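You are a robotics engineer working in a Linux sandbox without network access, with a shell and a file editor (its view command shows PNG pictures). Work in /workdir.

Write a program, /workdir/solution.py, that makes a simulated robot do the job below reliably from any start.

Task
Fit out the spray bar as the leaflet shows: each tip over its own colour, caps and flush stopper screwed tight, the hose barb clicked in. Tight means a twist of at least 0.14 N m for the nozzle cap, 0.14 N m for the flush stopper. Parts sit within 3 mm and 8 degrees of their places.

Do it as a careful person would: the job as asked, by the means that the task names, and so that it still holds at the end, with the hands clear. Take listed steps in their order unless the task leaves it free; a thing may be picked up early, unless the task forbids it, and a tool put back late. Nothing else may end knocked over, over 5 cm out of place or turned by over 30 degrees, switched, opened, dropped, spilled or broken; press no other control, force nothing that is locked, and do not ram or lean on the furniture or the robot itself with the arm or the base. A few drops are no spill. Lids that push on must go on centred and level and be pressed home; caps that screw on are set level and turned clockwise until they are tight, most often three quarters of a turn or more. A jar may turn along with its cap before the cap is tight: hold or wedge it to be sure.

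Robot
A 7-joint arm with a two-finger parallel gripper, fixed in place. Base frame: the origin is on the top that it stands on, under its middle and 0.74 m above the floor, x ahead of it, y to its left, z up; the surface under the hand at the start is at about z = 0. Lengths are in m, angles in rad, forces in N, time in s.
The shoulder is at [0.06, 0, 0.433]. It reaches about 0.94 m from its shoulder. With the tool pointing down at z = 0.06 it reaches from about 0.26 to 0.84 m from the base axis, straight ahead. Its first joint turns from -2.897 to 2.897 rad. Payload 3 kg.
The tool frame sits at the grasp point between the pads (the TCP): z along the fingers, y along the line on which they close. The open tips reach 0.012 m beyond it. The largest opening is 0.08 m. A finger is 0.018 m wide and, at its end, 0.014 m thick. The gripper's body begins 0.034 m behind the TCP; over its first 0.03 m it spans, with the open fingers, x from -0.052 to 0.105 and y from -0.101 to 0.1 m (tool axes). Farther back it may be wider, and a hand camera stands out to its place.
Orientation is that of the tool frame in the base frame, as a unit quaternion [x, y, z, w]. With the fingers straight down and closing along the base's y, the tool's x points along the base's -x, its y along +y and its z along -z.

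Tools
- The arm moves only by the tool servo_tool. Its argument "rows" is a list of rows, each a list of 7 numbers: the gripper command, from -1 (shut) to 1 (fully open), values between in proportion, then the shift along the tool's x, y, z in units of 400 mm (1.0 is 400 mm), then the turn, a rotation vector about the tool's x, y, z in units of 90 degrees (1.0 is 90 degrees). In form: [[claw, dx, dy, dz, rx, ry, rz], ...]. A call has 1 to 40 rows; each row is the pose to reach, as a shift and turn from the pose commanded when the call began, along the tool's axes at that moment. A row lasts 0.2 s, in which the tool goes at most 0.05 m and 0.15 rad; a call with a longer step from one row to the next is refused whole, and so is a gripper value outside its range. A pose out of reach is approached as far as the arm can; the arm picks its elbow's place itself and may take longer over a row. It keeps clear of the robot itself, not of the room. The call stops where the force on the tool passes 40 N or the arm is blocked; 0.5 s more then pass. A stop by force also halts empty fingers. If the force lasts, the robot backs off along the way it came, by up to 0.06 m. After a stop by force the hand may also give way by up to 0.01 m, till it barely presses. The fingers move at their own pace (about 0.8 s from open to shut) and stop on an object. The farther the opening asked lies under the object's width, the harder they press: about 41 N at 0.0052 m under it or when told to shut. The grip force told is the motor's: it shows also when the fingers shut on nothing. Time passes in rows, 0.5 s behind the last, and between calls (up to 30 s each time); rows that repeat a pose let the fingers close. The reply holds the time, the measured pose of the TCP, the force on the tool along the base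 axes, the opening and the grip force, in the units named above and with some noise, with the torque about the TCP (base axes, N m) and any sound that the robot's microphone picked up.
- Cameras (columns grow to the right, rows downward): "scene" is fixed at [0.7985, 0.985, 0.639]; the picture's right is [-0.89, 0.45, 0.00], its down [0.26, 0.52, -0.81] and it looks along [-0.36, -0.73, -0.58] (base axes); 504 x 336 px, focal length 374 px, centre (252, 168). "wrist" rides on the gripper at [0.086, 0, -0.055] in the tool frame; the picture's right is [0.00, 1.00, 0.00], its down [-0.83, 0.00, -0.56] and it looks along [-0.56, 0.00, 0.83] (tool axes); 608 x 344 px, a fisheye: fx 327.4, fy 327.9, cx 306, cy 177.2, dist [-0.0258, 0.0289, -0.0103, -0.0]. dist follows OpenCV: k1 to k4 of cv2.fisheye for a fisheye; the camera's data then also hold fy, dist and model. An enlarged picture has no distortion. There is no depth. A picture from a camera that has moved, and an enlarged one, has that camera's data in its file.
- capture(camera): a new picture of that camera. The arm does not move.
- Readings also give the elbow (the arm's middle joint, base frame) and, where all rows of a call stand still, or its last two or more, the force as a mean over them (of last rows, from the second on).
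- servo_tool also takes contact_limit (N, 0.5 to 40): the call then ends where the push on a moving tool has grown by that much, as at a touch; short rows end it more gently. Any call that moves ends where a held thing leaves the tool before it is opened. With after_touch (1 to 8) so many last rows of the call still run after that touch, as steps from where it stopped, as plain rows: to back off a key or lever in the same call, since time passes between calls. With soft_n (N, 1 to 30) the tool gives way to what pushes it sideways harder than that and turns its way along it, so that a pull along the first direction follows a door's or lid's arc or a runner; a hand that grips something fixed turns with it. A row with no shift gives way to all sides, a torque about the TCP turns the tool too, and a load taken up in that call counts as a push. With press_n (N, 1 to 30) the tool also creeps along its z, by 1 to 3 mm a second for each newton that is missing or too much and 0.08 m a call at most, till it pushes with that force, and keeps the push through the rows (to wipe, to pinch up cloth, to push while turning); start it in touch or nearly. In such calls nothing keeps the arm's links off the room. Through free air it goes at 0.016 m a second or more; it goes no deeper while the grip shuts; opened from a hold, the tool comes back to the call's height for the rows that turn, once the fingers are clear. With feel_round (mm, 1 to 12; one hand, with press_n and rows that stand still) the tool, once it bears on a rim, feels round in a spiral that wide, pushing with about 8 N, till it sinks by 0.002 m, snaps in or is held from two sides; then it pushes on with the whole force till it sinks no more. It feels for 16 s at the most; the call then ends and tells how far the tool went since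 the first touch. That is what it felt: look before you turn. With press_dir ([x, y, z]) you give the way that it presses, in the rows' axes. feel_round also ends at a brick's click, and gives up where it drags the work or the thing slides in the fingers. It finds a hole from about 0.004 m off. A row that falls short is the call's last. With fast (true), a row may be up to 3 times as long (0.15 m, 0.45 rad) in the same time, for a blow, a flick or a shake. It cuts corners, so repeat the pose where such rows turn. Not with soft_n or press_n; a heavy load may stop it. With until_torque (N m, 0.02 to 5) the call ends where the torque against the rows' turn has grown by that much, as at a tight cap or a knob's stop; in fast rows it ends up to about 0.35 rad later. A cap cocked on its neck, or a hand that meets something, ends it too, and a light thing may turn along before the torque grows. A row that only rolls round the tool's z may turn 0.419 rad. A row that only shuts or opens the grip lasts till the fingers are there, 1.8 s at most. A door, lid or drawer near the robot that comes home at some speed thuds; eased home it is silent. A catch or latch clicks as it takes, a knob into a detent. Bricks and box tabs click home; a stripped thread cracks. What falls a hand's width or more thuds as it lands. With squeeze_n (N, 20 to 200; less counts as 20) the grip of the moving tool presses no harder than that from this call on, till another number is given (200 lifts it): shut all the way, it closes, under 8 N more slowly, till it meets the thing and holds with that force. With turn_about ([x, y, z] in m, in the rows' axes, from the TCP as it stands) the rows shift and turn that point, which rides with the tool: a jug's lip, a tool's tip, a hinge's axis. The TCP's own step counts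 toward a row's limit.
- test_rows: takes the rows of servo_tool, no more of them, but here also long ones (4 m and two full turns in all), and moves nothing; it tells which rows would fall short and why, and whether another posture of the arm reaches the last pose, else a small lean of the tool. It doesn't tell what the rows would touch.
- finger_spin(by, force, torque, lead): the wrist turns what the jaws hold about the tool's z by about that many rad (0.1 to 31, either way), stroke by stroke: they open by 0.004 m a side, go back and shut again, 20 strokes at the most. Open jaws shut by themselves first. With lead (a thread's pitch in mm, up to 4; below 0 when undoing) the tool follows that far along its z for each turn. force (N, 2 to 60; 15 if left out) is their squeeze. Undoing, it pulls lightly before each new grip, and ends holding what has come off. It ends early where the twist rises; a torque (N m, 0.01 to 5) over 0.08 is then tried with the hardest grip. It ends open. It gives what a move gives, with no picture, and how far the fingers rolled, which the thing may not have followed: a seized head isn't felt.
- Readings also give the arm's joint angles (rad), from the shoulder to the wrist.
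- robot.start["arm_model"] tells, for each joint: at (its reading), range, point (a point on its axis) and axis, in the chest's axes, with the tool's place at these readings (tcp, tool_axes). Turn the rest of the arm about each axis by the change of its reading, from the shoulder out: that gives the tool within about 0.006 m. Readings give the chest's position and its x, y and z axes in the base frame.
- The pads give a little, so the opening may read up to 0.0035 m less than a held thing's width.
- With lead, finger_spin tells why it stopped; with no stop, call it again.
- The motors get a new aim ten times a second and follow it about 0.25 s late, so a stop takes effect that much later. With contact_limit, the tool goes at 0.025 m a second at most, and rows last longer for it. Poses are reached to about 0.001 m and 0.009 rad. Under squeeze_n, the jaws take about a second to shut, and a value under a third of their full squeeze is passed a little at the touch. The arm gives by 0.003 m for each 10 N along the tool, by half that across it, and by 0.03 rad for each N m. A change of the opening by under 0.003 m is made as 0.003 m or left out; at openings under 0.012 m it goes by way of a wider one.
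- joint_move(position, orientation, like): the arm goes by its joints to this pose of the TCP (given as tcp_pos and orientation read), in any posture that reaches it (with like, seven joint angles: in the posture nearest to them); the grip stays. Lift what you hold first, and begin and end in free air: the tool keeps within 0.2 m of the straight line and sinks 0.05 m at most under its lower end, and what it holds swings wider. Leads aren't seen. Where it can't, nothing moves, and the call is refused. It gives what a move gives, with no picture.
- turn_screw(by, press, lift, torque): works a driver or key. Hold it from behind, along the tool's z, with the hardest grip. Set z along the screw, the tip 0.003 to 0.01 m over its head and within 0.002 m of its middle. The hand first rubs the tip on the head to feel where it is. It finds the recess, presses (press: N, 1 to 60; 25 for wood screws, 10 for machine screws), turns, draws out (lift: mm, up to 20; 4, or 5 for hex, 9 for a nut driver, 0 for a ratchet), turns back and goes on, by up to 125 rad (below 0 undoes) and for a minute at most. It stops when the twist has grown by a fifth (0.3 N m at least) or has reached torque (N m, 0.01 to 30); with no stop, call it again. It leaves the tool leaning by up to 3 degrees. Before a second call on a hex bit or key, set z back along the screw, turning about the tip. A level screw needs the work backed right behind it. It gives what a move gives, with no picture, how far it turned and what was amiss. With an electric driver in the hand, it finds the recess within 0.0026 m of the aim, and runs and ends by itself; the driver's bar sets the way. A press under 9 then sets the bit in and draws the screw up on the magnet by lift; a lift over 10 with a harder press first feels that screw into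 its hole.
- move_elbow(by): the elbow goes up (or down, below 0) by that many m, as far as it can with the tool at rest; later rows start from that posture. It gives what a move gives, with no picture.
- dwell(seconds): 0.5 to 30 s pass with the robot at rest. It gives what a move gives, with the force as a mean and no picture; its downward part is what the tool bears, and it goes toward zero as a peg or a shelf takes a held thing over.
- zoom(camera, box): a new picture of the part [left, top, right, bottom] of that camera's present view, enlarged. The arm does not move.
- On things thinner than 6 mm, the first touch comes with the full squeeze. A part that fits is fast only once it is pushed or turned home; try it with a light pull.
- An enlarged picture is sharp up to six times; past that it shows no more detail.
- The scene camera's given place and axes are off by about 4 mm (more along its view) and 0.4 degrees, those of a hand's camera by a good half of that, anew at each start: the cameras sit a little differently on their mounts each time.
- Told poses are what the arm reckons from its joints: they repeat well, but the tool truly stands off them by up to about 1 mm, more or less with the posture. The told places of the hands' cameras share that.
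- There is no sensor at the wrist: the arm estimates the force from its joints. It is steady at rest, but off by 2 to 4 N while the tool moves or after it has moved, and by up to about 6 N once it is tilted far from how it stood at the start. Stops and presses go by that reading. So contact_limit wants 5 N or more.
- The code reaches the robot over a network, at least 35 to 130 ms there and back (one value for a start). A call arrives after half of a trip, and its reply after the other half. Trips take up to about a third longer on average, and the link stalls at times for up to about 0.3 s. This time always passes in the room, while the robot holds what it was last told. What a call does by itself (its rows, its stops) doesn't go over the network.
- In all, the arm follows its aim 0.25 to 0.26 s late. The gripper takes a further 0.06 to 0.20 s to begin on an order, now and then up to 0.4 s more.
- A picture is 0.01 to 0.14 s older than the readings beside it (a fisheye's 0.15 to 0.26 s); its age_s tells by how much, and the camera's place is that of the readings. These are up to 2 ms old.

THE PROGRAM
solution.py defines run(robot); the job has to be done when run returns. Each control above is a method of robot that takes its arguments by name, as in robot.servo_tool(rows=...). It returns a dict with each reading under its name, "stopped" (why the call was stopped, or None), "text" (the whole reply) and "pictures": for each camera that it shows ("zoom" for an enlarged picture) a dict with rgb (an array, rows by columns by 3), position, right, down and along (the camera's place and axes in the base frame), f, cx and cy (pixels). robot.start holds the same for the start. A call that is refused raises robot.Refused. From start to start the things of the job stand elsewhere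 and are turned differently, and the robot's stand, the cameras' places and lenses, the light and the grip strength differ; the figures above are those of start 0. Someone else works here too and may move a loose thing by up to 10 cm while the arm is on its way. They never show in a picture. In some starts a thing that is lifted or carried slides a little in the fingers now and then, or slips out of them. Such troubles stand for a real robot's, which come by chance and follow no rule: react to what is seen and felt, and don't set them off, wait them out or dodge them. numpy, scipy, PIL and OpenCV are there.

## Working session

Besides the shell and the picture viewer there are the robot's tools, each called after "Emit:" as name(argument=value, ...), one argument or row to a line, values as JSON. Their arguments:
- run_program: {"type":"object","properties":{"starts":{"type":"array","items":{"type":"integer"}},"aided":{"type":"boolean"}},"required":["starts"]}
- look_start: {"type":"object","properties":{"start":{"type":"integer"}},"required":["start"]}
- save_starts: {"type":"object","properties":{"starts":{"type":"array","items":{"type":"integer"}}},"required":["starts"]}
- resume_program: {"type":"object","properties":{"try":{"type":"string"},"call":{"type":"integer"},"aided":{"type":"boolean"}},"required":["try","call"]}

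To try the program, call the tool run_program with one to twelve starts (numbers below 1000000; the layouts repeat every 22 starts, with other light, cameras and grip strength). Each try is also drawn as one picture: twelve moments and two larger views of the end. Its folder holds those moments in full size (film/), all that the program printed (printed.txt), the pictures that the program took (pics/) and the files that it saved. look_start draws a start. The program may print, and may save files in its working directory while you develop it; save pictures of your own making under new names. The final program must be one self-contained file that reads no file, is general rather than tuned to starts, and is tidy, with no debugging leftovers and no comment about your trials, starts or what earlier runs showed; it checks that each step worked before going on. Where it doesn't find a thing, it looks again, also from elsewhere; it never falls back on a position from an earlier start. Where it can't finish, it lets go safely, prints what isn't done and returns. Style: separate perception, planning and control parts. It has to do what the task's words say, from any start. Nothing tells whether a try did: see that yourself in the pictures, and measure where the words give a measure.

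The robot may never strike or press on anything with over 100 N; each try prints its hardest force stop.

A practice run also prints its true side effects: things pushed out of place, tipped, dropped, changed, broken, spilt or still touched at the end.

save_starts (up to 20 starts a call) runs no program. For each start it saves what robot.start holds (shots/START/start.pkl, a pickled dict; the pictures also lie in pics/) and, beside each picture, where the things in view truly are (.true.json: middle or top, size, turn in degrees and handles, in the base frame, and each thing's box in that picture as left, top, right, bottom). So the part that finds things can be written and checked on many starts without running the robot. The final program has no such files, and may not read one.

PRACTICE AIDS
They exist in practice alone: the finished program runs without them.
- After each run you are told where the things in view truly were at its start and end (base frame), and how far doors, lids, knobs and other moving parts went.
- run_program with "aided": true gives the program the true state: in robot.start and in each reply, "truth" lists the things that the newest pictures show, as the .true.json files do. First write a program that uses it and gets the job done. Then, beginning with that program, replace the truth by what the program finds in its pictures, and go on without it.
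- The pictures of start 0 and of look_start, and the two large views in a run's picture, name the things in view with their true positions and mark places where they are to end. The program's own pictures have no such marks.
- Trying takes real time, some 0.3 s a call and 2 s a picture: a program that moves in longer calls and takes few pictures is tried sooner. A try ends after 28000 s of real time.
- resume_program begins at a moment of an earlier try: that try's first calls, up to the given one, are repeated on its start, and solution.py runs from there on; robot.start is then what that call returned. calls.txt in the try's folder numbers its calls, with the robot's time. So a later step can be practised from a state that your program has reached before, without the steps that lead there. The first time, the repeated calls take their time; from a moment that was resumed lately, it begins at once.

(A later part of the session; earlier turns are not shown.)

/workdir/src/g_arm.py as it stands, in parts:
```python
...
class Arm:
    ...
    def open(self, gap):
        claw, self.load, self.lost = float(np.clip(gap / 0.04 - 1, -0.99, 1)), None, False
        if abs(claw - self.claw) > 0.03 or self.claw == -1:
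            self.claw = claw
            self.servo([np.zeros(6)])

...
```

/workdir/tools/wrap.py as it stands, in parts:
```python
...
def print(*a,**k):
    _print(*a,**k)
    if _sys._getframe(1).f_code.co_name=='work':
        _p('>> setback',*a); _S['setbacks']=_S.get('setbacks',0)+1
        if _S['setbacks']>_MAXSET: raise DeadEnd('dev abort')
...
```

```bash
cd /workdir && cat src/f_plan.py
```

```text
FINGER_SKIN = skin(FINGER, 6 * MM)
HAND_SKIN = np.vstack([skin(piece, 17 * MM) for piece in HAND])
WRIST_BALLS = np.array([[0, 0, -130, 47], [0, -60, -135, 35],
                        [0, 0, -170, 52], [0, 0, -210, 56], [0, 0, -250, 52]]) * MM
FAR, DEEP = 0.03, 0.005
HIGH = 0.17                  # from this height on, a joint move may stray as far as it can without touching the bar


def hand_balls(*gaps, load=None):
    """The hand at each of the openings, and what it holds, as balls in the tool's frame: x, y, z and radius."""
    parts = [((FINGER_SKIN + [0, gap / 2, 0]) * [1, side, 1], 0) for gap in gaps for side in (1, -1)]
    parts.append((HAND_SKIN, 3 * MM))
    if load is not None:
        parts.append((load.pose.apply(load.kind.points[::4]), 0))
    return np.vstack([np.column_stack([points, np.full(len(points), radius)]) for points, radius in parts]
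                     + [WRIST_BALLS])


def bunched(points):
    """The points' numbers, in rows of a dozen or fewer that lie close together."""
    count = 2 ** max(0, int(np.ceil(np.log2(len(points) / 12))))
    bunches = np.resize(np.arange(len(points)), (1, -(-len(points) // count) * count))
    while len(bunches) < count:
        widest = np.ptp(points[bunches], axis=1).argmax(1)[:, None]
        bunches = np.take_along_axis(bunches, points[bunches, widest].argsort(1), 1).reshape(2 * len(bunches), -1)
    return bunches


class Room:
    """What the hand and the arm have to keep clear of: the table at its level, and solids with their padding."""

    def __init__(self, level, solids, padded=()):
        self.level, self.lumps, boxes = level, [], []
        for (piece, pose), padding in [(s, 0.0) for s in (BERTH, *solids)] + [(s, 0.012) for s in padded]:
            points, normals = pose.apply(piece.points), piece.planes[:, :3] @ pose.R.T
            self.lumps.append((normals, (piece.planes[:, 3] - normals @ pose.p - padding)[:, None]))
            boxes.append((points.min(0) - padding, points.max(0) + padding))
        self.lows, self.highs = np.transpose(boxes, (1, 2, 0))[..., None]

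    def distance(self, points, radii, berth=True):
        """The least gap between the solids and each row of balls, up to FAR; rough if they overlap by more than DEEP.

        The balls are taken in bunches, most of which can be ruled out whole.
        """
        bunches = bunched(points[0])
        rows, gaps = np.repeat(np.arange(len(points)), len(bunches)), np.full(len(points), FAR)
        points = np.ascontiguousarray(points[:, bunches].reshape(len(rows), -1, 3).T)
        radii, middles = np.tile(radii[bunches].T, len(gaps)), points.mean(1, keepdims=True)
        sizes = (np.linalg.norm(points - middles, axis=0) + radii).max(0)
        near = np.all((middles + (sizes + FAR) > self.lows) & (middles - (sizes + FAR) < self.highs), axis=0)
        near[0] &= berth
        for k in np.flatnonzero(near.any(1)):
            (normals, offsets), at = self.lumps[k], np.flatnonzero(near[k] & (gaps > -DEEP)[rows])
            at = at[(normals @ middles[:, 0, at] + offsets).max(0) - sizes[at] < gaps[rows[at]]]
            apart = (normals @ points[..., at].reshape(3, -1) + offsets).max(0).reshape(len(radii), -1) - radii[:, at]
            np.minimum.at(gaps, rows[at], apart.min(0))
        return gaps

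    def hand_gaps(self, p, R, balls):
        """For each tool pose: the gap to the solids and the gap to the table."""
        gaps, heights = np.empty((2, len(p)))
        for batch in (slice(first, first + 128) for first in range(0, len(p), 128)):
            points = p[batch, None] + balls[:, :3] @ R[batch].transpose(0, 2, 1)
            gaps[batch] = self.distance(points, balls[:, 3])
            heights[batch] = (points[..., 2] - balls[:, 3]).min(1) - self.level
        return gaps, heights

    def arm_gaps(self, points, axes):
        """For each posture: the gap between the wrist or forearm and anything else."""
        wrist, elbow, side = points[:, 5], points[:, 3], axes[:, 5]
        balls = np.stack([wrist + share * (elbow - wrist) + s * side
                          for share, half in ((0, 0.065), (0.2, 0.055), (0.45, 0.045)) for s in (-half, 0, half)], 1)
        radii = np.full(balls.shape[1], 0.06)
        return np.minimum(self.distance(balls, radii, berth=False), (balls[..., 2] - radii).min(1) - self.level)

    def hemming(self, place):
        """How hard it is to get at a place, steeply or aslant from the best side: 0 in the open, 6 under the bar."""
        ways = np.vstack([ring(np.cos(slope), np.sin(slope), 16) for slope in np.radians((40, 65, 90))])
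        gaps = self.distance(place + ways[:, None] * np.linspace(0.008, 0.08, 12)[:, None], np.zeros(12), berth=False)
        return (FAR - gaps.reshape(3, -1).max(1).mean()) / (5 * MM)

    def in_sight(self, origin, targets):
        """The share of the targets that no solid hides from the origin."""
        points = origin + np.linspace(0.15, 0.985, 60)[:, None] * (np.atleast_2d(targets) - origin)[:, None]
        return float(np.mean(self.distance(points, np.zeros(60), berth=False) > 0))


@dataclass(eq=False)
class Way:
    """A way in from free air to a working pose, in straight stretches."""
    poses: list              # the first lies in free air, the last is the working pose
    gap: float               # the fingers' opening on the way
    cost: float
    note: object = None
    shut: float = None       # the opening on the way back, if the fingers close
    posture: np.ndarray = None

    @property
    def gaps(self):
        return (self.gap,) if self.shut is None else (self.gap, self.shut)

    def steps(self, length=8 * MM):
        counts = [int(np.ceil(a.gap_to(b)[0] / length)) for a, b in zip(self.poses, self.poses[1:])]
        return [Pose(a.p + k / n * (b.p - a.p), b.R) for a, b, n in zip(self.poses, self.poses[1:], counts)
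                for k in range(n)] + self.poses[-1:]


def crowding(gaps, wanted=8 * MM):
    return 3 * np.maximum(0, 1 - gaps / wanted) ** 2


def rolling(thing, way):
    """A cost for moving a part in a way in which it may roll off; a seal on edge is to topple instead."""
    weight = 0 if thing.standing else 4 if thing.kind is SEAL else 1
    return weight * np.linalg.norm(np.cross(thing.pose.axis, unit(way)))


def within_finger(x, z):
    """How far a point lies within the finger's outline, as seen along the line on which it closes."""
    return np.minimum(0.009 - np.abs(x), 0.012 - z)


def pad_seat(hold, axis, up, height):
    """Where on the pads (x, z of the tool) a hold's middle should lie, and how firm that is (0 to 1).

    axis and up are the part's axis and the vertical in the tool's axes; height is the hold's above the floor.
    """
    middle, length = np.mean(hold.span) * MM, np.ptp(hold.span) * MM
    seats = np.stack(np.meshgrid(np.arange(-9, 9.1, 0.5), [0], np.arange(-3, 12.1, 0.5)), -1).reshape(-1, 3) * MM
    tips = FINGER.points[FINGER.points[:, 2] > -0.01] * [1, 0, 1]
    along, above = (tips[None] - seats[:, None]) @ axis + middle, (tips[None] - seats[:, None]) @ up + height
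    allowed = (along.min(1) >= hold.lowest * MM) & (above.min(1) > 0.8 * MM)
    x, _, z = np.moveaxis(seats[:, None] + np.linspace(-0.5, 0.5, 7)[:, None] * length * axis, -1, 0)
    inside = np.minimum(within_finger(x, z), z + 0.005)
    firmness = np.clip(inside / min(3 * MM, length / 2), 0, 1).mean(1) * allowed
    best = np.argmax(firmness - np.linalg.norm(seats - [0, 0, 0.006], axis=1))
    return seats[best], firmness[best]


def closing_lines(thing, hold):
    """The level directions along which the pads may close on a part, each with a cost."""
    axis = thing.pose.axis
    if hold.across:
        spin, leeway = hold.across
        offsets = np.arange(-leeway, leeway + 1, 8)
        lines = [(thing.pose.R @ flat(np.radians(spin + offset)), 0.6 * (offset / max(leeway, 1)) ** 2)
                 for offset in offsets]
    elif abs(axis[2]) > 0.9:
        lines = [(flat(angle), 0.0) for angle in np.radians(np.arange(0, 180, 10))]
    else:
        lines = [(unit(np.cross(axis, UP)), 0.0)]
    return [(sign * flat(heading(way)), cost + 10 * way[2] ** 2)
            for way, cost in lines if abs(way[2]) < 0.35 for sign in (1, -1)]


def grasp_poses(thing):
    """Every tool pose that takes the part by one of its holds, with the width held and a cost."""
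    standing = thing.standing
    pitches = (0, -12, -24, -36, -46, 12, 24) if standing else range(-48, 31, 6)
    lean = 4 if thing.kind is SEAL and not thing.perched else 20
    seats = {}
    for rank, hold in enumerate(thing.kind.holds):
        middle = thing.pose.apply(UP * np.mean(hold.span) * MM)
        height = middle[2] - thing.floor + (8 * MM if thing.perched else 0.5 * MM if thing.kind is SEAL else 0)
        for (across, extra), pitch in itertools.product(closing_lines(thing, hold), pitches):
            R = tool_axes(heading(across) - np.pi / 2, np.radians(pitch))
            key = rank, *np.round(thing.pose.axis @ R, 1), pitch
            if key not in seats:
                seats[key] = pad_seat(hold, thing.pose.axis @ R, R[2], height)
            seat, firmness = seats[key]
            if firmness > 0.15:
                cost = extra + 2 * rank + 2.5 * (1 - firmness) + (abs(pitch) / lean if standing else (pitch / 50) ** 2)
                yield Pose(middle - R @ seat, R), hold.width * MM, cost


def pinch_poses(thing):
    """Tool poses that pinch the part anywhere between two opposite bulges, with the width held and a cost."""
    points = thing.pose.apply(thing.kind.skin)
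    first = heading(thing.pose.R[:, 0] if thing.standing else thing.pose.axis)
    for yaw, pitch in itertools.product(first + np.radians(np.arange(0, 360, 10)), (0, -16, -32, -46, 14, 28)):
        R = tool_axes(yaw, np.radians(pitch))
        tips = thing.floor - (FINGER.points @ R[2]).min()
        places = np.array([thing.middle * [1, 1, 0] + ahead * MM * flat(yaw) + (tips + above * MM) * UP
                           for ahead in np.arange(-22.5, 23, 2.5) for above in (1, 4, 7, 11)])
        x, y, z = np.moveaxis((points @ R)[None] - (places @ R)[:, None], -1, 0)
        depth = within_finger(x, z)
        reach, contact, firmness = [], [], []
        for side in (y, -y):
            reach.append(np.where(depth > -0.8 * MM, side, -np.inf).max(1))
            touching = (side > reach[-1][:, None] - 0.5 * MM) & (depth > 0) & (z > -0.005)
            firmness.append(np.where(touching, depth, 0).max(1))
            contact.append([np.sum(c * touching, 1) / np.maximum(touching.sum(1), 1) for c in (x, z)])
        firmness, width = np.minimum(*firmness), np.maximum(reach[0] + reach[1], MM)
        askew = np.linalg.norm(np.subtract(*contact), axis=0) / width
        costs = 8 * askew + 2.5 * np.maximum(0, 1 - firmness / (5 * MM)) + abs(pitch) / 40
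        for k in np.flatnonzero((firmness > 1.8 * MM) & (askew < 0.35) & (width > 4.5 * MM)):
            yield Pose(places[k] + R[:, 1] * (reach[0][k] - reach[1][k]) / 2, R), round(width[k] / MM) * MM, costs[k]


# How the hand may lean while one fingertip works on a part: pitch and roll (degrees), and the openings (mm).
LEANS = (*((pitch, 0, (0, 34, 78)) for pitch in (0, -15, 15, -30, 30, -42, -49, -57)),
         (0, 22, (0, 34, 78)), (0, 38, (78,)), (-30, 26, (78,)), (18, 30, (78,)))


def stances(yaws):
    """The tool's axes for each lean, the working finger's axes and lowest corners, the openings and a cost."""
    for yaw, (pitch, roll, gaps), side in itertools.product(yaws, LEANS, (1, -1)):
        R = tool_axes(yaw, np.radians(pitch)) @ turn([np.radians(side * roll), 0, 0])
        heights = FINGER.points @ (R[2] * [1, side, 1])
        sole = FINGER.points[heights < heights.min() + 0.1 * MM]
        yield R, R * [1, side, 1], sole, np.array(gaps) * MM, abs(pitch) / 25 + roll / 15


def pressing_poses(thing, yaws):
    """Tool poses in which a fingertip bears on a crest of the part, with the opening and a cost."""
    points = thing.pose.apply(thing.kind.skin)
    near = cKDTree(points[:, :2]).query_ball_point(points[:, :2], 3 * MM)
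    crests, spots = points[points[:, 2] > np.array([points[k, 2].max() for k in near]) - 0.5 * MM], []
    for crest in crests[np.argsort(np.linalg.norm((crests - thing.middle)[:, :2], axis=1) - 3 * crests[:, 2])]:
        if all(np.linalg.norm((crest - spot)[:2]) > 6 * MM for spot in spots):
            spots.append(crest)
    for crest, (R, axes, sole, gaps, cost) in itertools.product(spots, stances(yaws)):
        cost += 250 * np.linalg.norm((crest - thing.middle)[:2]) + {4: 0, 2: 2, 1: 4}[len(sole)]
        touches = [sole.mean(0), *(0.65 * sole + 0.35 * sole.mean(0) if len(sole) > 1 else ())]
        for (k, touch), gap in itertools.product(enumerate(touches), gaps):
            yield Pose(crest - axes @ (touch + [0, gap / 2, 0]), R), gap, cost + (k > 0) + 12 * gap


def pushing_poses(thing, way, yaws):
    """Tool poses in which a finger, going that way low down, is about to meet the part, with the opening and a cost."""
    points = thing.pose.apply(thing.kind.skin[::len(thing.kind.skin) // 300 + 1])
    low, side = thing.middle[2] + 2 * MM if thing.perched else thing.floor + 1.2 * MM, np.cross(UP, way)
    starts = thing.middle * [1, 1, 0] + low * UP - 0.06 * way + np.arange(-12, 13, 4)[:, None] * MM * side
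    for R, axes, sole, gaps, cost in stances(yaws):
        runs = FINGER.entry((points - starts[:, None]) @ axes + sole.mean(0), -way @ axes)
        firsts = runs.min(1)
        levers = (runs <= firsts[:, None] + 0.7 * MM) @ (thing.middle - points)
        askew = np.arctan2(levers @ side, levers @ way)
        for k, gap in itertools.product(np.flatnonzero(np.isfinite(firsts) & (np.abs(askew) < 0.7)), gaps):
            place = starts[k] + (firsts[k] - 2.5 * MM) * way - axes @ (sole.mean(0) + [0, gap / 2, 0])
            yield Pose(place, R), gap, 1 + cost + 5 * askew[k] ** 2 + 12 * gap


def nipping_poses(thing, yaw):
    """Tool poses in which the pads, low down, close on whatever bit of the part they reach; with opening and cost."""
    points = thing.pose.apply(thing.kind.skin)
    for pitch, ahead in itertools.product((0, -30, -42, -49, 30), np.arange(-36, 6, 1.5) * MM):
        R = tool_axes(yaw, np.radians(pitch))
        finger = FINGER.points @ R.T
        place = thing.middle + ahead * flat(yaw) + (thing.floor + MM - finger[:, 2].min() - thing.middle[2]) * UP
        x, y, z = ((points - place) @ R).T
        bite, passed = within_finger(x, z).max(), y[(points - place) @ flat(yaw) < (finger @ flat(yaw)).max() + MM]
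        if bite > MM:
            yield (Pose(place + R[:, 1] * (passed.min() + passed.max()) / 2, R),
                   np.ceil(np.ptp(passed) / (4 * MM) + 1.2) * 4 * MM, 1 + abs(pitch) / 25 + max(0, 8 - bite / MM))


def restings(load):
    """Axes within the hand's lean in which a held part can be let go so that it lies still; the best first."""
    kind, pitches = load.kind, np.radians(np.arange(-48, 33, 2))
< truncated lines 263-355 >
...from the side."""
        ways = []
        for pose, width, cost in () if thing.kind is SEAL and not thing.standing else poses:
            cost += self._distrust(pose)
            side = unit(np.cross(pose.R[:, 1], UP))
            tracks = [([0.06 * UP], 0), ([0.06 * UP - 0.035 * pose.axis, -0.035 * pose.axis], 0.6)]
            tracks += [([0.06 * UP + s * side, 0.003 * UP + s * side, 0.002 * UP], 1.2) for s in (-0.035, 0.035)]
            for (play, narrow), (track, awkward) in itertools.product(((12 * MM, 0), (5 * MM, 0.8)), tracks):
                ways.append(Way([pose.shifted(shift) for shift in track] + [pose],
                                width + play, cost + narrow + awkward, shut=width))
        return self.sift(ways, lambda way: in_hand(thing, way.poses[-1]))

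    def _distrust(self, pose):
        """A cost for poses like those that have been tried."""
        return sum(4 * (pose.R[:, 1] @ old.R[:, 1]) ** 8 * max(0, 1 - angle_between(pose.axis, old.axis) / 0.6)
                   for old in self.tried if np.linalg.norm(pose.p - old.p) < 0.015)

    def placings(self, load, width, seat, step=15, drop=7 * MM):
        """Ways that set the held part down in the seat's pose, turned about the vertical as suits the arm.

        Where the fingers can't go all the way down, the way ends a little higher and the part is to drop.
        """
        middle = seat.apply(load.kind.centre)
        goals = [seat.turned(spin * UP, middle) for spin in np.radians(np.arange(0, 360, step))]
        poses = [goal @ load.pose.inverse() for goal in goals]
        (p, R), rises = stacked(poses), np.arange(0, drop + 0.1 * MM, 0.5 * MM)
        clear = np.array([np.minimum(*self.room.hand_gaps(p + rise * UP, R, hand_balls(width))) > 0.6 * MM
                          for rise in rises])
        ways = [Way([pose.shifted((rise + 0.045) * UP), pose.shifted(rise * UP)], width + 8 * MM,
                    100 * rise + angle_between(pose.axis, -UP) ** 2, goal)
                for pose, goal, rise, possible in zip(poses, goals, rises[clear.argmax(0)], clear.any(0)) if possible]
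        return self.sift(ways, least=0.3 * MM)

    def transfers(self, thing, seat):
        """Yields the grasps from which a part can be brought to its seat, roughly the cheapest first."""
        grasps, placings = itertools.islice(self.grasps(thing, grasp_poses(thing)), 64), {}
        while batch := list(itertools.islice(grasps, 8)):
            for grasp in batch:
                load = in_hand(thing, grasp.poses[-1])
                key = grasp.shut, *np.round(load.pose.axis, 1)
                if key not in placings:
                    placings[key] = next(self.placings(load, grasp.shut, seat), None)
                grasp.cost += placings[key].cost if placings[key] else np.inf
            yield from sorted((grasp for grasp in batch if grasp.cost < np.inf), key=lambda grasp: grasp.cost)

    def stagings(self, load, width, places, seat):
        """Yields ways to lay the held part down at one of the places, first so that it can go on to the seat."""
        spare = []
        for place, R in itertools.product(places, restings(load)):
            for way in itertools.islice(self.placings(load, width, load.kind.resting(place, R), 45, 14 * MM), 4):
                if len(spare) < 24 and not next(self.transfers(Thing(load.kind, way.note), seat), None):
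                    spare.append(way)
                elif len(spare) < 24:
                    yield way
        yield from spare

    def shoves(self, thing, facing):
        """Yields ways to bring a part that the fingers can't get round into the open; their note tells the manner.

        The hand comes square to the facing, or at even steps from it.
        """
        yaws = facing + np.radians(np.arange(0, 360, 15))
        plans = sorted([*self._drags(thing, yaws), *self._nips(thing, yaws), *self._pushes(thing, yaws)],
                       key=lambda plan: plan[0])
        for first in range(0, len(plans), 1000):
            ways = []
            for cost, manner, pose, gap, stroke in plans[first:first + 1000]:
                shifts = {"drag": (stroke + 0.05 * UP, stroke + 3 * MM * UP, 3 * MM * UP, 0),
                          "nip": (stroke + 0.05 * UP, stroke, 0),
                          "push": (0.05 * UP - 0.035 * pose.axis, -0.035 * pose.axis, 0, stroke)}[manner]
                ways.append(Way([*map(pose.shifted, shifts)], gap, cost, manner, gap / 3 if manner == "nip" else None))
            yield from self.sift(ways)

    def _roomy(self, thing, choices, margin):
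        """Those of the poses, each with its opening and cost, that keep the hand off the room and the part."""
        choices, itself = list(choices), Room(self.room.level, thing.solids)
        for opening in {gap for _, gap, _ in choices}:
            group, balls = [choice for choice in choices if choice[1] == opening], hand_balls(opening)
            (p, R), left = stacked([pose for pose, _, _ in group]), np.arange(len(group))
            tests = (self.room, balls[::12], 0), (self.room, balls, 1.3 * MM), (itself, balls, margin)
            for room, some, least in tests:
                gaps, heights = room.hand_gaps(p[left], R[left], some)
                left = left[(gaps > least) & (heights > 0)]
            yield from ((pose, gap, cost + self._distrust(pose)) for pose, gap, cost in (group[k] for k in left))

    def _sliding(self, thing, stroke):
        """A cost for sliding the part so far: for scraping on the way, and for ending hemmed in or far out."""
        points, track = thing.pose.apply(thing.kind.skin), np.linspace(0, 1, 9)[:, None, None] * stroke
        gaps = self.room.distance(points + track + 2 * MM * UP, np.zeros(len(points)))
        before, after = (self.room.hemming(thing.middle + shift) for shift in (0, stroke))
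        return (2 * max(0, min(gaps[0], MM) - gaps.min()) / MM + 0.5 * crowding(gaps[-1], FAR)
                + after + 2 * max(0, after - before) + 60 * max(0, np.hypot(*(thing.middle + stroke)[:2]) - 0.76))

    def _drags(self, thing, yaws):
        """Plans to press a fingertip on a part and draw it along, if it can over no plate's edge."""
        pulls = [length * flat(yaw) for length in (0.03, 0.055) for yaw in yaws]
        costs = []
        for pull in pulls:
            under = [*thing.middle[:2], thing.floor - 3 * MM] + np.linspace(0, 1.3, 12)[:, None, None] * pull
            borne = self.room.distance(under, np.zeros(1)) < 0
            costs.append(self._sliding(thing, pull) + rolling(thing, pull) + 8 * (borne.all() != borne.any()))
        for pose, gap, cost in self._roomy(thing, pressing_poses(thing, yaws), -0.7 * MM):
            yield from ((cost + costs[k], "drag", pose, gap, pulls[k]) for k in np.argsort(costs)[:8])

    def _nips(self, thing, yaws):
        """Plans to catch a bit of the part between the pads and draw it straight back."""
        for yaw in () if thing.kind is SEAL and not thing.standing else yaws:
            pulls = [(pull, self._sliding(thing, pull)) for pull in (-0.03 * flat(yaw), -0.055 * flat(yaw))]
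            for pose, gap, cost in self._roomy(thing, nipping_poses(thing, yaw), 0.5 * MM):
                yield from ((cost + more, "nip", pose, gap, pull) for pull, more in pulls if gap <= 0.08)

    def _pushes(self, thing, yaws):
        """Plans to push a part along or over with one finger. Short strokes do little good."""
        for way in map(flat, yaws):
            strokes = [(length * MM * way, self._sliding(thing, length * MM * way) + max(0, 20 - length) / 3)
                       for length in (7, 11, 18, 28, 40)]
            strokes = [(stroke, cost + rolling(thing, way)) for stroke, cost in strokes if cost < 18]
            for pose, gap, cost in self._roomy(thing, pushing_poses(thing, way, yaws) if strokes else (), 0.5 * MM):
                yield from ((cost + more, "push", pose, gap, stroke) for stroke, more in strokes)

    def pats(self, seal):
        """Ways to bring the fingertips down on a seal, either side of the strainer's stem."""
        top = seal.pose.p + (2 * SEAL.centre[2] + FINGER.points[:, 2].max() + 1.5 * MM) * UP
        poses = [Pose(top, tool_axes(yaw)) for yaw in np.radians(np.arange(0, 360, 22.5))]
        ways = [Way([pose.shifted(0.03 * UP), pose], 11 * MM, self._distrust(pose)) for pose in poses]
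        return self.sift(ways, least=0)

    def route(self, goal, gap, load=None):
        """Legs that lead to the goal posture along straight, free lines of the joints; None if there are none.

        A leg is the posture at its end, and whether the tool is to be steered there rather than swung by a joint move.
        """
        balls, ends = hand_balls(gap, load=load), np.array([self.posture, goal])
        end_gaps, end_heights = self._posture_gaps(ends, balls)

        def free(postures):
            away = np.abs(postures[:, None] - ends).max(2)
            gaps, heights = self._posture_gaps(postures, balls)
            return ((gaps >= np.minimum(0.012, (end_gaps - 1.5 * MM + 0.03 * away).min(1)))
                    & (heights >= np.minimum(0.04, (end_heights - 2 * MM + 0.03 * away).min(1))))

        nodes, known = ends, {}
        for source in (self._stopovers, self._detours):
            more = source(ends)
            nodes = np.vstack([nodes, more[free(more)] if len(more) else more])
            if chain := self._search(nodes, free, known):
                return [leg for a, b in zip(chain, chain[1:]) for leg in self._legs(nodes[a], nodes[b])]
        return None

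    def _manners(self, q):
        """For each two postures: whether their line runs low, and whether steering leads to about its end."""
        heights = self.kinematics.forward((q[:, None] + q).reshape(-1, 7) / 2)[0][:, 2].reshape(len(q), -1)
        low = np.diag(heights) < HIGH
        idle = np.abs(np.sum((q[:, None] - q) * self.kinematics.idle_motion(q), axis=-1))
        return low[:, None] | low | (heights < HIGH - 0.01), np.maximum(idle, idle.T) < 0.35

    def _search(self, nodes, free, known):
        """The best chain of free lines from the first node to the second. Lines are tested only as needed."""
        lengths, (low, steerable) = np.abs(nodes[:, None] - nodes).max(2), self._manners(nodes)
        heights = self.kinematics.forward(nodes)[0][:, 2]
        costs = lengths + 0.8 + 10 * (low & ~steerable) + 15 * np.maximum(0, heights - 0.2)
        while len(known) < 150:
            for (a, b), passable in known.items():
                costs[a, b] = costs[a, b] if passable else np.inf
            before = dijkstra(costs, indices=0, return_predecessors=True)[1]
            if before[1] < 0:
                break
            chain = [1]
            while chain[0]:
                chain.insert(0, before[chain[0]])
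            for a, b in zip(chain, chain[1:]):
                if (a, b) not in known:
                    known[a, b] = free(np.linspace(nodes[a], nodes[b], int(lengths[a, b] / 0.03) + 4)).all()
                if not known[a, b]:
                    break
            else:
                return chain
        return None

    def _detours(self, ends):
        """Postures strewn about the ends and between them."""
        chance = np.random.default_rng(0)
        shares = np.clip(chance.uniform(-0.5, 1.5, (120, 1)), 0, 1)
        postures = ends[0] + shares * (ends[1] - ends[0]) + chance.normal([0, -0.2, 0, -0.2, 0, 0, 0], 0.3, (120, 7))
        return np.clip(postures, self.kinematics.low + 0.1, self.kinematics.high - 0.1)

    def _stopovers(self, ends):
        """Postures over either end, and upright ones between and beside them."""
        p, R = self.kinematics.forward(ends)[:2]
        lifted = [(Pose(p[k] + rise * UP, R[k]), ends[k]) for k in (0, 1)
                  for rise in (0.04, max(HIGH + 2 * MM - p[k, 2], 0.08), 0.24)]
        for share, height in itertools.product((0, 0.33, 0.67, 1), (0.2, 0.38)):
            seed = ends[0] + share * (ends[1] - ends[0])
            place, axes = (x[0] for x in self.kinematics.forward(seed)[:2])
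            upright = tool_axes(heading(np.cross(axes[:, 1], UP)))
            for reach in (np.clip(np.hypot(*place[:2]), 0.36, 0.7), 0.42):
                lifted.append((Pose(reach * flat(heading(place)) + height * UP, upright), seed))
        q, ok = self.kinematics.inverse([pose for pose, _ in lifted], np.array([seed for _, seed in lifted]))
        return q[ok]

    def _posture_gaps(self, q, balls):
        p, R, points, axes = self.kinematics.forward(q)
        gaps, heights = self.room.hand_gaps(p, R, balls)
        return np.minimum(gaps, self.room.arm_gaps(points, axes)), heights

    def _legs(self, a, b):
        """A low line is steered if it can be, else cut into short joint moves.

        Others are cut till the tool goes fairly straight.
        """
        low, steerable = (manner[0, 1] for manner in self._manners(np.array([a, b])))
        if low and steerable:
            return [(b, True)]
        if low:
            return [(q, False) for q in np.linspace(a, b, int(np.abs(b - a).max() / 0.6) + 2)[1:]]
        p = self.kinematics.forward(np.linspace(a, b, 20))[0]
        stray = np.linalg.norm(p - np.linspace(p[0], p[-1], len(p)), axis=1).max()
        if stray < 0.14 and p[:, 2].min() > min(p[[0, -1], 2]) - 0.03:
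            return [(b, False)]
        return self._legs(a, (a + b) / 2) + self._legs((a + b) / 2, b)


def room_of(site, without=None):
    """The room as far as it is known. Before the bar is found, anything may stand about up to 0.29 m high."""
    if site.bar is None:
        return Room(0.29, STAND)
    things = [thing for thing in (*site.loose, *site.fitted, *site.unchecked.values()) if thing is not without]
    padded = [(piece, site.bar.pose) for piece in BEYOND] + ([(LEAFLET, site.leaflet)] if site.leaflet else [])
    return Room(site.bar.level, site.furniture + [solid for thing in things for solid in thing.solids], padded)


def free_places(site, views, near):
    """Places on bare table, within easy reach and well clear of everything, the handiest first."""
    grid = level_grid(site.bar.pose.p, 0.5, 0.005)
    bare, seen = from_above(views, grid, lambda view: view.evidence("table"))
    room = ndimage.distance_transform_edt(seen & (bare > 0.5)) * 0.005
    places, room = grid[::4, ::4].reshape(-1, 3), room[::4, ::4].ravel()
    x, y, _ = site.bar.pose.local(places).T
    apart = np.min([np.linalg.norm(places - thing.middle, axis=1) for thing in site.loose]
                   + [np.full(len(places), 0.13)], axis=0)
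    costs = (np.linalg.norm(places - near, axis=1) + 3 * np.maximum(0, np.abs(np.hypot(*places[:, :2].T) - 0.52) - 0.1)
             + 8 * np.maximum(0, 0.14 - np.hypot(np.maximum(0, np.abs(x) - 0.2), y)) + 3 * (0.13 - apart)
             + 8 * np.maximum(0, 0.06 - room) + 2 * np.maximum(0, -y - 0.05))
    return places[[k for k in np.argsort(costs) if room[k] > 0.03 and apart[k] > 0.05]]
```

```bash
cd /workdir && cat tools/wrap.py && ls runs | tail -40
```

```text
# ======================= development only: tracing
import pickle as _pk, functools as _ft
np.set_printoptions(precision=4, suppress=True, linewidth=200)
_LOG=[]; _T0=time.time(); _S={}; _TR=open('trace.txt','w')
def _p(*a):
    print(*a,file=_TR,flush=True)
def _d(x):
    if isinstance(x,Thing):
        return '<%s %s fl%.1f tilt%.0f yaw%.0f m%.2f>'%(x.kind.name,np.round(x.middle*1000,1),x.floor*1000,np.degrees(angle_between(x.pose.axis,UP)),np.degrees(heading(x.pose.R[:,0] if abs(x.pose.axis[2])>0.9 else x.pose.axis)),x.match)
    if isinstance(x,Way):
        R=x.poses[-1].R; return '<way %s c%.1f pitch%.0f yaw%.0f n%d gap%.0f>'%(np.round(x.poses[-1].p*1000,1),x.cost,-np.degrees(np.arcsin(R[2,0])),np.degrees(heading(np.cross(R[:,1],UP))),len(x.poses),x.gap*1000)
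    if isinstance(x,(Kind,Port)): return x.name
    if isinstance(x,Pose): return str(np.round(x.p*1000,1))
    if isinstance(x,View): return '<view %d>'%getattr(x,'n',-1)
    if isinstance(x,(float,np.floating)): return '%.4f'%x
    if isinstance(x,(list,tuple)): return '['+' '.join(map(_d,x[:3]))+']' if len(x)<6 else '[%d]'%len(x)
    return str(x)[:60] if isinstance(x,(int,str,bool,type(None),np.ndarray)) else type(x).__name__
def _wrap(owner,name,show=True):
    f=getattr(owner,name) if not isinstance(owner,dict) else owner[name]
    @_ft.wraps(f)
    def g(*a,**k):
        t=time.time(); args=' '.join(_d(x) for x in a[(0 if isinstance(owner,dict) else 1):])
        if show is None: _p('>>',name,args)
        try: r=f(*a,**k)
        except Exception as e:
            _p('  !',name,type(e).__name__,e); raise
        if show: _p('  ',name,args,'->',_d(r),'(%.1fs)'%(time.time()-t))
        return r
    owner.__setitem__(name,g) if isinstance(owner,dict) else setattr(owner,name,g)
_KEYS=('clock','tcp_pos','orientation','wrist_force','moment','finger_gap','finger_force','joint angles','elbow','chest position','chest axes','joints allow','truth','mean force','stops so far')
class _Robot:
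    def __init__(s,r): s.r=r; s.start=r.start; s.Refused=r.Refused; s.n=0; s.truth=r.start.get('truth')
    def __getattr__(s,name):
        def f(**k):
            s.n+=1; t=time.time()
            try: l=getattr(s.r,name)(**k)
            except s.Refused as e: _p('   #%d'%s.n,name,'REFUSED',e); raise
            if name=='test_rows':
                if 'every row' not in l['text']: _p('     #%d'%s.n,l['text'][:150])
                return l
            if name=='zoom': s.truth=l.get('truth'); return l
            x=[y[:110] for y in l['text'].split('\n') if not y.startswith(_KEYS)]
            if x: _S.setdefault('sounds',[]).append(x)
            _p('     #%d'%s.n,name[:5],len(k.get('rows',[])),{a:b for a,b in k.items() if a not in('rows','position','orientation','like')} or '','t%.0f'%l['clock'],np.round(np.array(l['tcp_pos'])*1000,1),'F',l['wrist_force'],'Mz',l['moment'][2],'gap',round(l['finger_gap']*1000,1),'q7',l['joint angles'][6],
               'qerr%.2f'%np.abs(np.array(k['like'])-l['joint angles']).max() if 'like' in k else '',x or '','(%.1fs)'%(time.time()-t))
            return l
        return f
_pic=Scout.picture
def _picture(self,box):
    v=_pic(self,box); v.n=len(_LOG); _S['scout']=self
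    _LOG.append(dict(jpg=cv2.imencode('.png',v.rgb)[1],f=v.f,c=v.centre,tool=(v.tool.p,v.tool.R),gap=v.gap,call=self.robot.n,truth=self.robot.truth,q=self.arm.posture,
        loose=[(t.kind.name,t.pose.p,t.pose.R,t.match) for t in self.site.loose],fitted=[(t.kind.name,t.pose.p,t.pose.R,t.match) for t in self.site.fitted]))
    tr=self.robot.truth or []
    c=v.on_level(v.frame/2,0.03); near=[t for t in tr if 'leaflet' not in t['name'] and np.linalg.norm(v.project(np.array(t['centre']))-v.frame/2)<130] if v.f>900 else []
    _p('     #%d'%self.robot.n,'view',v.n,*['TRUE %s %s tilt%s yaw%s z%s'%(t['name'],t['centre'],t['tilt'],t['yaw'],t.get('foot_top_z')) for t in near])
    return v
Scout.picture=_picture
_fih=fit_in_hand
def fit_in_hand(view,load):
    t=time.time(); r=_fih(view,load); _LOG[view.n]['load']=[(x.kind.name,x.pose.p,x.pose.R,x.match) for x in(load,r)]
    _p('   in hand',_d(Thing(r.kind,view.tool@r.pose,r.match)),'moved',np.round((r.middle-load.middle)*1000,1),np.round(np.degrees(rotvec_of(r.pose.R@load.pose.R.T)),1),'(%.1fs)'%(time.time()-t)); return r
_fit=fit
def fit(views,thing,*a,**k):
    r=_fit(views,thing,*a,**k)
    if _sys._getframe(1).f_code.co_name in('pick','sits_right'): _p('   fit',_d(views),_d(r),'moved',np.round((r.middle-thing.middle)*1000,1))
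    return r
import sys as _sys
_cal=calibrate
def calibrate(eye,kin,bar,S,M):
    mount,o,b,res=out=_cal(eye,kin,bar,S,M); m=eye.told.inverse()@mount; a=np.round(heading(b.pose.R[:,0])/(np.pi/4))*np.pi/4
    _p('   calib',len(S),len(M),'bar',np.round(b.pose.p@turn(a*UP)*1000,1),'%.2f'%np.degrees(heading(b.pose.R[:,0])),'mount',np.round(m.p*1000,1),np.round(rotvec_of(m.R)*1000,1),'joints',np.round(o*1000,1),'res %.2f %.2f'%(1000*np.sqrt(np.mean(res**2)),1000*res.max())); return out
_pa=paint_agrees
def paint_agrees(*a):
    r=_pa(*a); _S.setdefault('pa',[]).append(r); return r
_ss=seal_state
def seal_state(view,seal,site,port):
    _S['pa']=[]; r=_ss(view,seal,site,port); a=_S['pa']; _p('   seal_state',_d(view),port.name,'->',r,'bare %.2f'%a[0],'flat %.2f cocked %.2f'%(a[1],max(a[2:])) if len(a)>1 else ''); return r
for _n in('sits_right','find_bar','find_leaflet','find_rack'): _wrap(globals(),_n)
for _n in('go','examine'): _wrap(Scout,_n)
_wrap(Site,'take_in'); _wrap(Arm,'feel_along')
for _n in('clear_bar','do','pick','put','lay_down','screw_down','press_home','shove','drag','nip','push','check_seat','check_seal','pat_down'): _wrap(Fitter,_n,None)
_wrap(Scout,'scan',None); _wrap(Fitter,'twist')
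_steer=Arm.steer
def steer(self,q):
    a=self.posture; r=_steer(self,q); _p('   steer dq',np.round(q-a,2),'qoff %.2f'%np.abs(self.posture-q).max(),r or ''); return r
Arm.steer=steer
_ex=Scout.explore
def _explore(self):
    _ex(self)
    for t in self.site.loose: _p('   loose',_d(t),np.round(self.site.bar.pose.local(t.middle)[:2],3))
Scout.explore=_explore
_MAXSET=12; _print=print
def print(*a,**k):
    _print(*a,**k)
    if _sys._getframe(1).f_code.co_name=='work':
        _p('>> setback',*a); _S['setbacks']=_S.get('setbacks',0)+1
        if _S['setbacks']>_MAXSET: raise DeadEnd('dev abort')
_run=run
def run(robot):
    try: _run(_Robot(robot))
    finally:
        sc=_S.get('scout'); print('real %.0f s'%(time.time()-_T0),'views',len(_LOG))
        if sc and sc.site.bar:
            P=lambda p:p and (p.p,p.R)
            _pk.dump(dict(views=_LOG,start=robot.start,mount=P(sc.eye.mount),table=sc.eye.table,bar=P(sc.site.bar.pose),joints=sc.arm.offsets,leaflet=P(sc.site.leaflet),racks=[P(sc.site.racks.get(k)) for k in RACKS]),open('log.pkl','wb'))
045_start78
046_start209
046_start210
046_start211
046_start212
046_start213
046_start214
046_start215
046_start216
046_start217
046_start218
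046_start219
047_start220
047_start221
047_start222
047_start223
047_start224
047_start225
047_start226
047_start227
047_start228
047_start229
048_start230
048_start231
048_start232
048_start233
048_start234
048_start235
048_start236
048_start237
048_start238
048_start239
048_start240
048_start241
049_start242
049_start243
049_start244
049_start245
049_start246
049_start247
```

```bash
cd /workdir && grep -h "until_torque" runs/04[569]*/trace.txt | grep "torque'\?: 0.35" | grep -i "stop" | awk '{for(i=1;i<=NF;i++) if($i=="Mz") print $(i+1)}' | sort -n | awk '{a[NR]=$1} END{print NR; for(i=1;i<=NR;i++) printf "%s ",a[i]; print ""}'; grep -n -B3 -A22 "screw_down <stopper" runs/049_start244/trace.txt | grep -E "until_torque|twist" | cut -c1-260 | head -20; grep -E "until_torque|twist|screw_down" runs/049_start244/trace.txt | tail -24 | cut -c1-270
```

```text
117
-0.34 -0.31 -0.29 -0.29 -0.29 -0.28 -0.27 -0.26 -0.26 -0.26 -0.24 -0.24 -0.24 -0.22 -0.22 -0.21 -0.21 -0.21 -0.21 -0.2 -0.2 -0.2 -0.2 -0.19 -0.18 -0.17 -0.17 -0.15 -0.15 -0.15 -0.15 -0.14 -0.14 -0.14 -0.14 -0.12 -0.11 -0.11 -0.1 -0.09 -0.09 -0.08 -0.08 -0.07 -0.07 -0.06 -0.05 -0.05 -0.05 -0.04 -0.03 -0.03 -0.03 -0.02 -0.02 -0.02 -0.02 -0.01 -0.01 -0.01 -0.01 -0.01 0.0 0.01 0.01 0.02 0.02 0.02 0.03 0.03 0.05 0.07 0.07 0.1 0.1 0.1 0.1 0.11 0.11 0.11 0.11 0.12 0.12 0.13 0.15 0.15 0.15 0.15 0.15 0.17 0.18 0.18 0.18 0.19 0.2 0.21 0.24 0.24 0.26 0.27 0.3 0.31 0.31 0.36 0.36 0.36 0.44 0.44 0.45 0.46 0.63 0.64 0.65 0.71 0.74 0.75 0.94 
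     #834 servo 16 {'until_torque': 0.35} t1518 [ 541.  -214.8   85.7] F [-1.5, -0.5, 0.2] Mz 0.04 gap 29.3 q7 0.511   (9.6s)
   twist  -> [3.1393 False] (9.6s)
     #839 servo 16 {'until_torque': 0.35} t1525 [ 540.7 -214.5   86.2] F [-1.1, -1.2, 0.8] Mz -0.01 gap 29.3 q7 -1.676  ['stopped in row 3: the torque grew by the amount asked; the commanded pose is now the measured one'] (2.5s)
     #840 servo 12 {'until_torque': 0.35} t1527 [ 540.7 -214.5   86.2] F [-0.9, 0.4, -0.1] Mz 0.05 gap 29.3 q7 -1.609  ['stopped in row 3: the torque grew by the amount asked; the commanded pose is now the measured one'] (2.2s)
   twist  -> [0.3211 True] (4.7s)
>> screw_down <flush stopper [ 282.3 -215.2   72.8] fl58.8 tilt0 yaw149 m1.00> FLUSH
     #998 servo 16 {'until_torque': 0.35, 'press_n': 5} t1829 [ 282.3 -215.1   84.9] F [-1.3, 1.3, 5.9] Mz 0.19 gap 5.2 q7 -0.075   (11.2s)
   twist  -> [3.1395 False] (11.2s)
     #1003 servo 16 {'until_torque': 0.35} t1840 [ 282.2 -215.6   83.8] F [-1.2, -1.0, 1.8] Mz -0.01 gap 5.4 q7 -0.747  ['stopped in row 13: the torque grew by the amount asked; the commanded pose is now the measured one'] (7.3s)
     #1004 servo 12 {'until_torque': 0.35} t1842 [ 282.2 -215.5   83.7] F [-1.5, -0.6, 1.5] Mz 0.3 gap 5.4 q7 -0.613  ['stopped in row 5: the torque grew by the amount asked; the commanded pose is now the measured one'] (2.6s)
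   twist  -> [2.2207 True] (9.9s)
  ! screw_down Setback it doesn't screw down
>> screw_down <flush stopper [ 282.3 -215.2   71.1] fl57.1 tilt0 yaw-170 m0.85> FLUSH
     #1035 servo 16 {'until_torque': 0.35, 'press_n': 5} t1893 [ 283.4 -215.3   82.8] F [-0.1, -0.3, 4.5] Mz 0.11 gap 5.4 q7 0.159   (9.4s)
   twist  -> [3.1336 False] (9.4s)
     #1040 servo 16 {'until_torque': 0.35} t1905 [ 283.  -215.3   82.5] F [-0.5, -2.1, 1.2] Mz 0.17 gap 5.4 q7 0.339   (14.4s)
   twist  -> [3.1393 False] (14.4s)
     #1045 servo 16 {'until_torque': 0.35} t1915 [ 283.  -215.3   82.1] F [-0.6, -0.9, 5.0] Mz 0.25 gap 5.4 q7 0.293   (7.9s)
   twist  -> [3.1413 False] (7.9s)
     #1050 servo 16 {'until_torque': 0.35} t1925 [ 282.9 -215.1   80.7] F [-0.6, -2.4, 1.1] Mz 0.22 gap 5.4 q7 0.23   (8.0s)
   twist  -> [3.1434 False] (8.1s)
     #1055 servo 16 {'until_torque': 0.35} t1933 [ 282.6 -215.2   78.9] F [-1.2, -1.8, 0.5] Mz -0.05 gap 5.4 q7 -1.752  ['stopped in row 4: the torque grew by the amount asked; the commanded pose is now the measured one'] (2.4s)
     #1056 servo 12 {'until_torque': 0.35} t1935 [ 282.7 -215.2   78.9] F [-1.5, -1.0, 0.9] Mz 0.36 gap 5.4 q7 -1.632  ['stopped in row 4: the torque grew by the amount asked; the commanded pose is now the measured one'] (2.4s)
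   twist  -> [0.5750 True] (4.8s)
```

```bash
cd /workdir && cat > /tmp/tw.py <<'EOF'
import glob,re,collections
import numpy as np
R=collections.defaultdict(list); false=[]
for f in sorted(glob.glob('runs/0[2-4]*/trace.txt')):
    cur=None; stops=0
    for l in open(f):
        m=re.match(r'>> screw_down <(\w+ \w+) \[\s*(\S+)\s+(\S+)\s+(\S+)\]',l)
        if m: cur=[m[1],f[5:18],float(m[4]),[],[]]; R[m[1]].append(cur)
        if cur and 'until_torque' in l:
            cur[4].append('S' if 'torque grew' in l else '.')
        m=re.match(r'\s+twist .*-> \[(\S+) (\w+)\]',l)
        if m and cur: cur[3].append(float(m[1]))
for k,v in R.items():
    t=np.array([sum(c[3])/2/np.pi for c in v]); print(k,len(v),np.round(np.sort(t),2))
    print(collections.Counter(''.join(c[4]) for c in v).most_common())
EOF
python3 /tmp/tw.py
```

```text
flush stopper 67 [0.   0.   0.   0.   0.   0.   0.   0.   0.   0.   0.   0.85 2.09 2.92
 2.95 2.96 2.96 2.96 2.97 2.98 2.98 2.99 2.99 2.99 2.99 2.99 2.99 3.
 3.   3.   3.   3.   3.   3.   3.   3.   3.   3.   3.   3.   3.   3.
 3.   3.   3.   3.   3.   3.   3.   3.   3.   3.   3.   3.   3.   3.
 3.   3.   3.01 3.01 3.01 3.04 3.05 3.05 3.05 3.06 5.14]
[('.....SS', 23), ('......SS', 16), ('', 11), ('......SSS', 3), ('S......SS', 2), ('.S.....SS', 2), ('...S....SS', 2), ('.....SS....SS', 1), ('S......S.SS', 1), ('.S....S..SS', 1), ('.....S.SS', 1), ('.S....SSS', 1), ('.S......SSS', 1), ('.SS', 1), ('....SS', 1)]
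```

```bash
cd /workdir && grep -h ">> screw_down" runs/049_start244/trace.txt | head -3; sed -i 's/<(\\w+ \\w+) \\\[/<([a-z ]+) \\[/' /tmp/tw.py; python3 /tmp/tw.py
```

```text
>> screw_down <cap [ 360.3 -215.    81.8] fl71.8 tilt0 yaw135 m0.95> first nozzle
>> screw_down <cap [ 450.3 -214.9   81.8] fl71.8 tilt0 yaw135 m0.96> middle nozzle
>> screw_down <cap [ 540.3 -214.8   81.8] fl71.8 tilt0 yaw121 m0.95> third nozzle
flush stopper 67 [0.   0.   0.   0.   0.   0.   0.   0.   0.   0.   0.   0.85 2.09 2.92
 2.95 2.96 2.96 2.96 2.97 2.98 2.98 2.99 2.99 2.99 2.99 2.99 2.99 3.
 3.   3.   3.   3.   3.   3.   3.   3.   3.   3.   3.   3.   3.   3.
 3.   3.   3.   3.   3.   3.   3.   3.   3.   3.   3.   3.   3.   3.
 3.   3.   3.   3.01 3.01 3.01 3.04 3.05 3.05 3.05 3.06]
[('.....SS', 24), ('......SS', 16), ('', 11), ('......SSS', 3), ('S......SS', 2), ('.S.....SS', 2), ('...S....SS', 2), ('S......S.SS', 1), ('.S....S..SS', 1), ('.....S.SS', 1), ('.S....SSS', 1), ('.S......SSS', 1), ('.SS', 1), ('....SS', 1)]
cap 160 [1.97 1.97 1.98 1.98 1.98 1.98 1.98 1.98 1.99 1.99 1.99 1.99 1.99 1.99
 2.   2.   2.   2.   2.   2.   2.   2.   2.   2.   2.   2.   2.   2.
 2.   2.   2.   2.   2.   2.   2.   2.   2.   2.   2.   2.   2.01 2.01
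 2.01 2.01 2.01 2.01 2.01 2.01 2.01 2.01 2.01 2.01 2.01 2.01 2.01 2.01
 2.01 2.01 2.01 2.01 2.01 2.01 2.01 2.01 2.01 2.01 2.01 2.01 2.02 2.02
 2.02 2.02 2.02 2.02 2.02 2.02 2.02 2.02 2.02 2.02 2.02 2.03 2.04 2.04
 2.04 2.04 2.04 2.04 2.04 2.04 2.04 2.04 2.04 2.04 2.04 2.04 2.04 2.04
 2.04 2.04 2.04 2.04 2.04 2.04 2.04 2.04 2.05 2.05 2.05 2.05 2.05 2.05
 2.05 2.05 2.05 2.05 2.05 2.05 2.05 2.05 2.05 2.05 2.05 2.05 2.05 2.05
 2.05 2.05 2.05 2.05 2.05 2.05 2.05 2.05 2.05 2.05 2.05 2.05 2.05 2.05
 2.05 2.05 2.05 2.05 2.05 2.05 2.05 2.05 2.05 2.05 2.05 2.05 2.06 2.06
 2.06 2.06 2.06 2.12 2.14 6.08]
[('....SS', 102), ('...SS', 33), ('...SSS', 14), ('...SS....SS....SS', 1), ('S...SS', 1), ('..S...SS', 1), ('S..S....SS', 1), ('...S..SS', 1), ('S.....SS', 1), ('..S..SS', 1), ('.S...SS', 1), ('.S...SSS', 1), ('.S..SS', 1), ('...S.SS', 1)]
```

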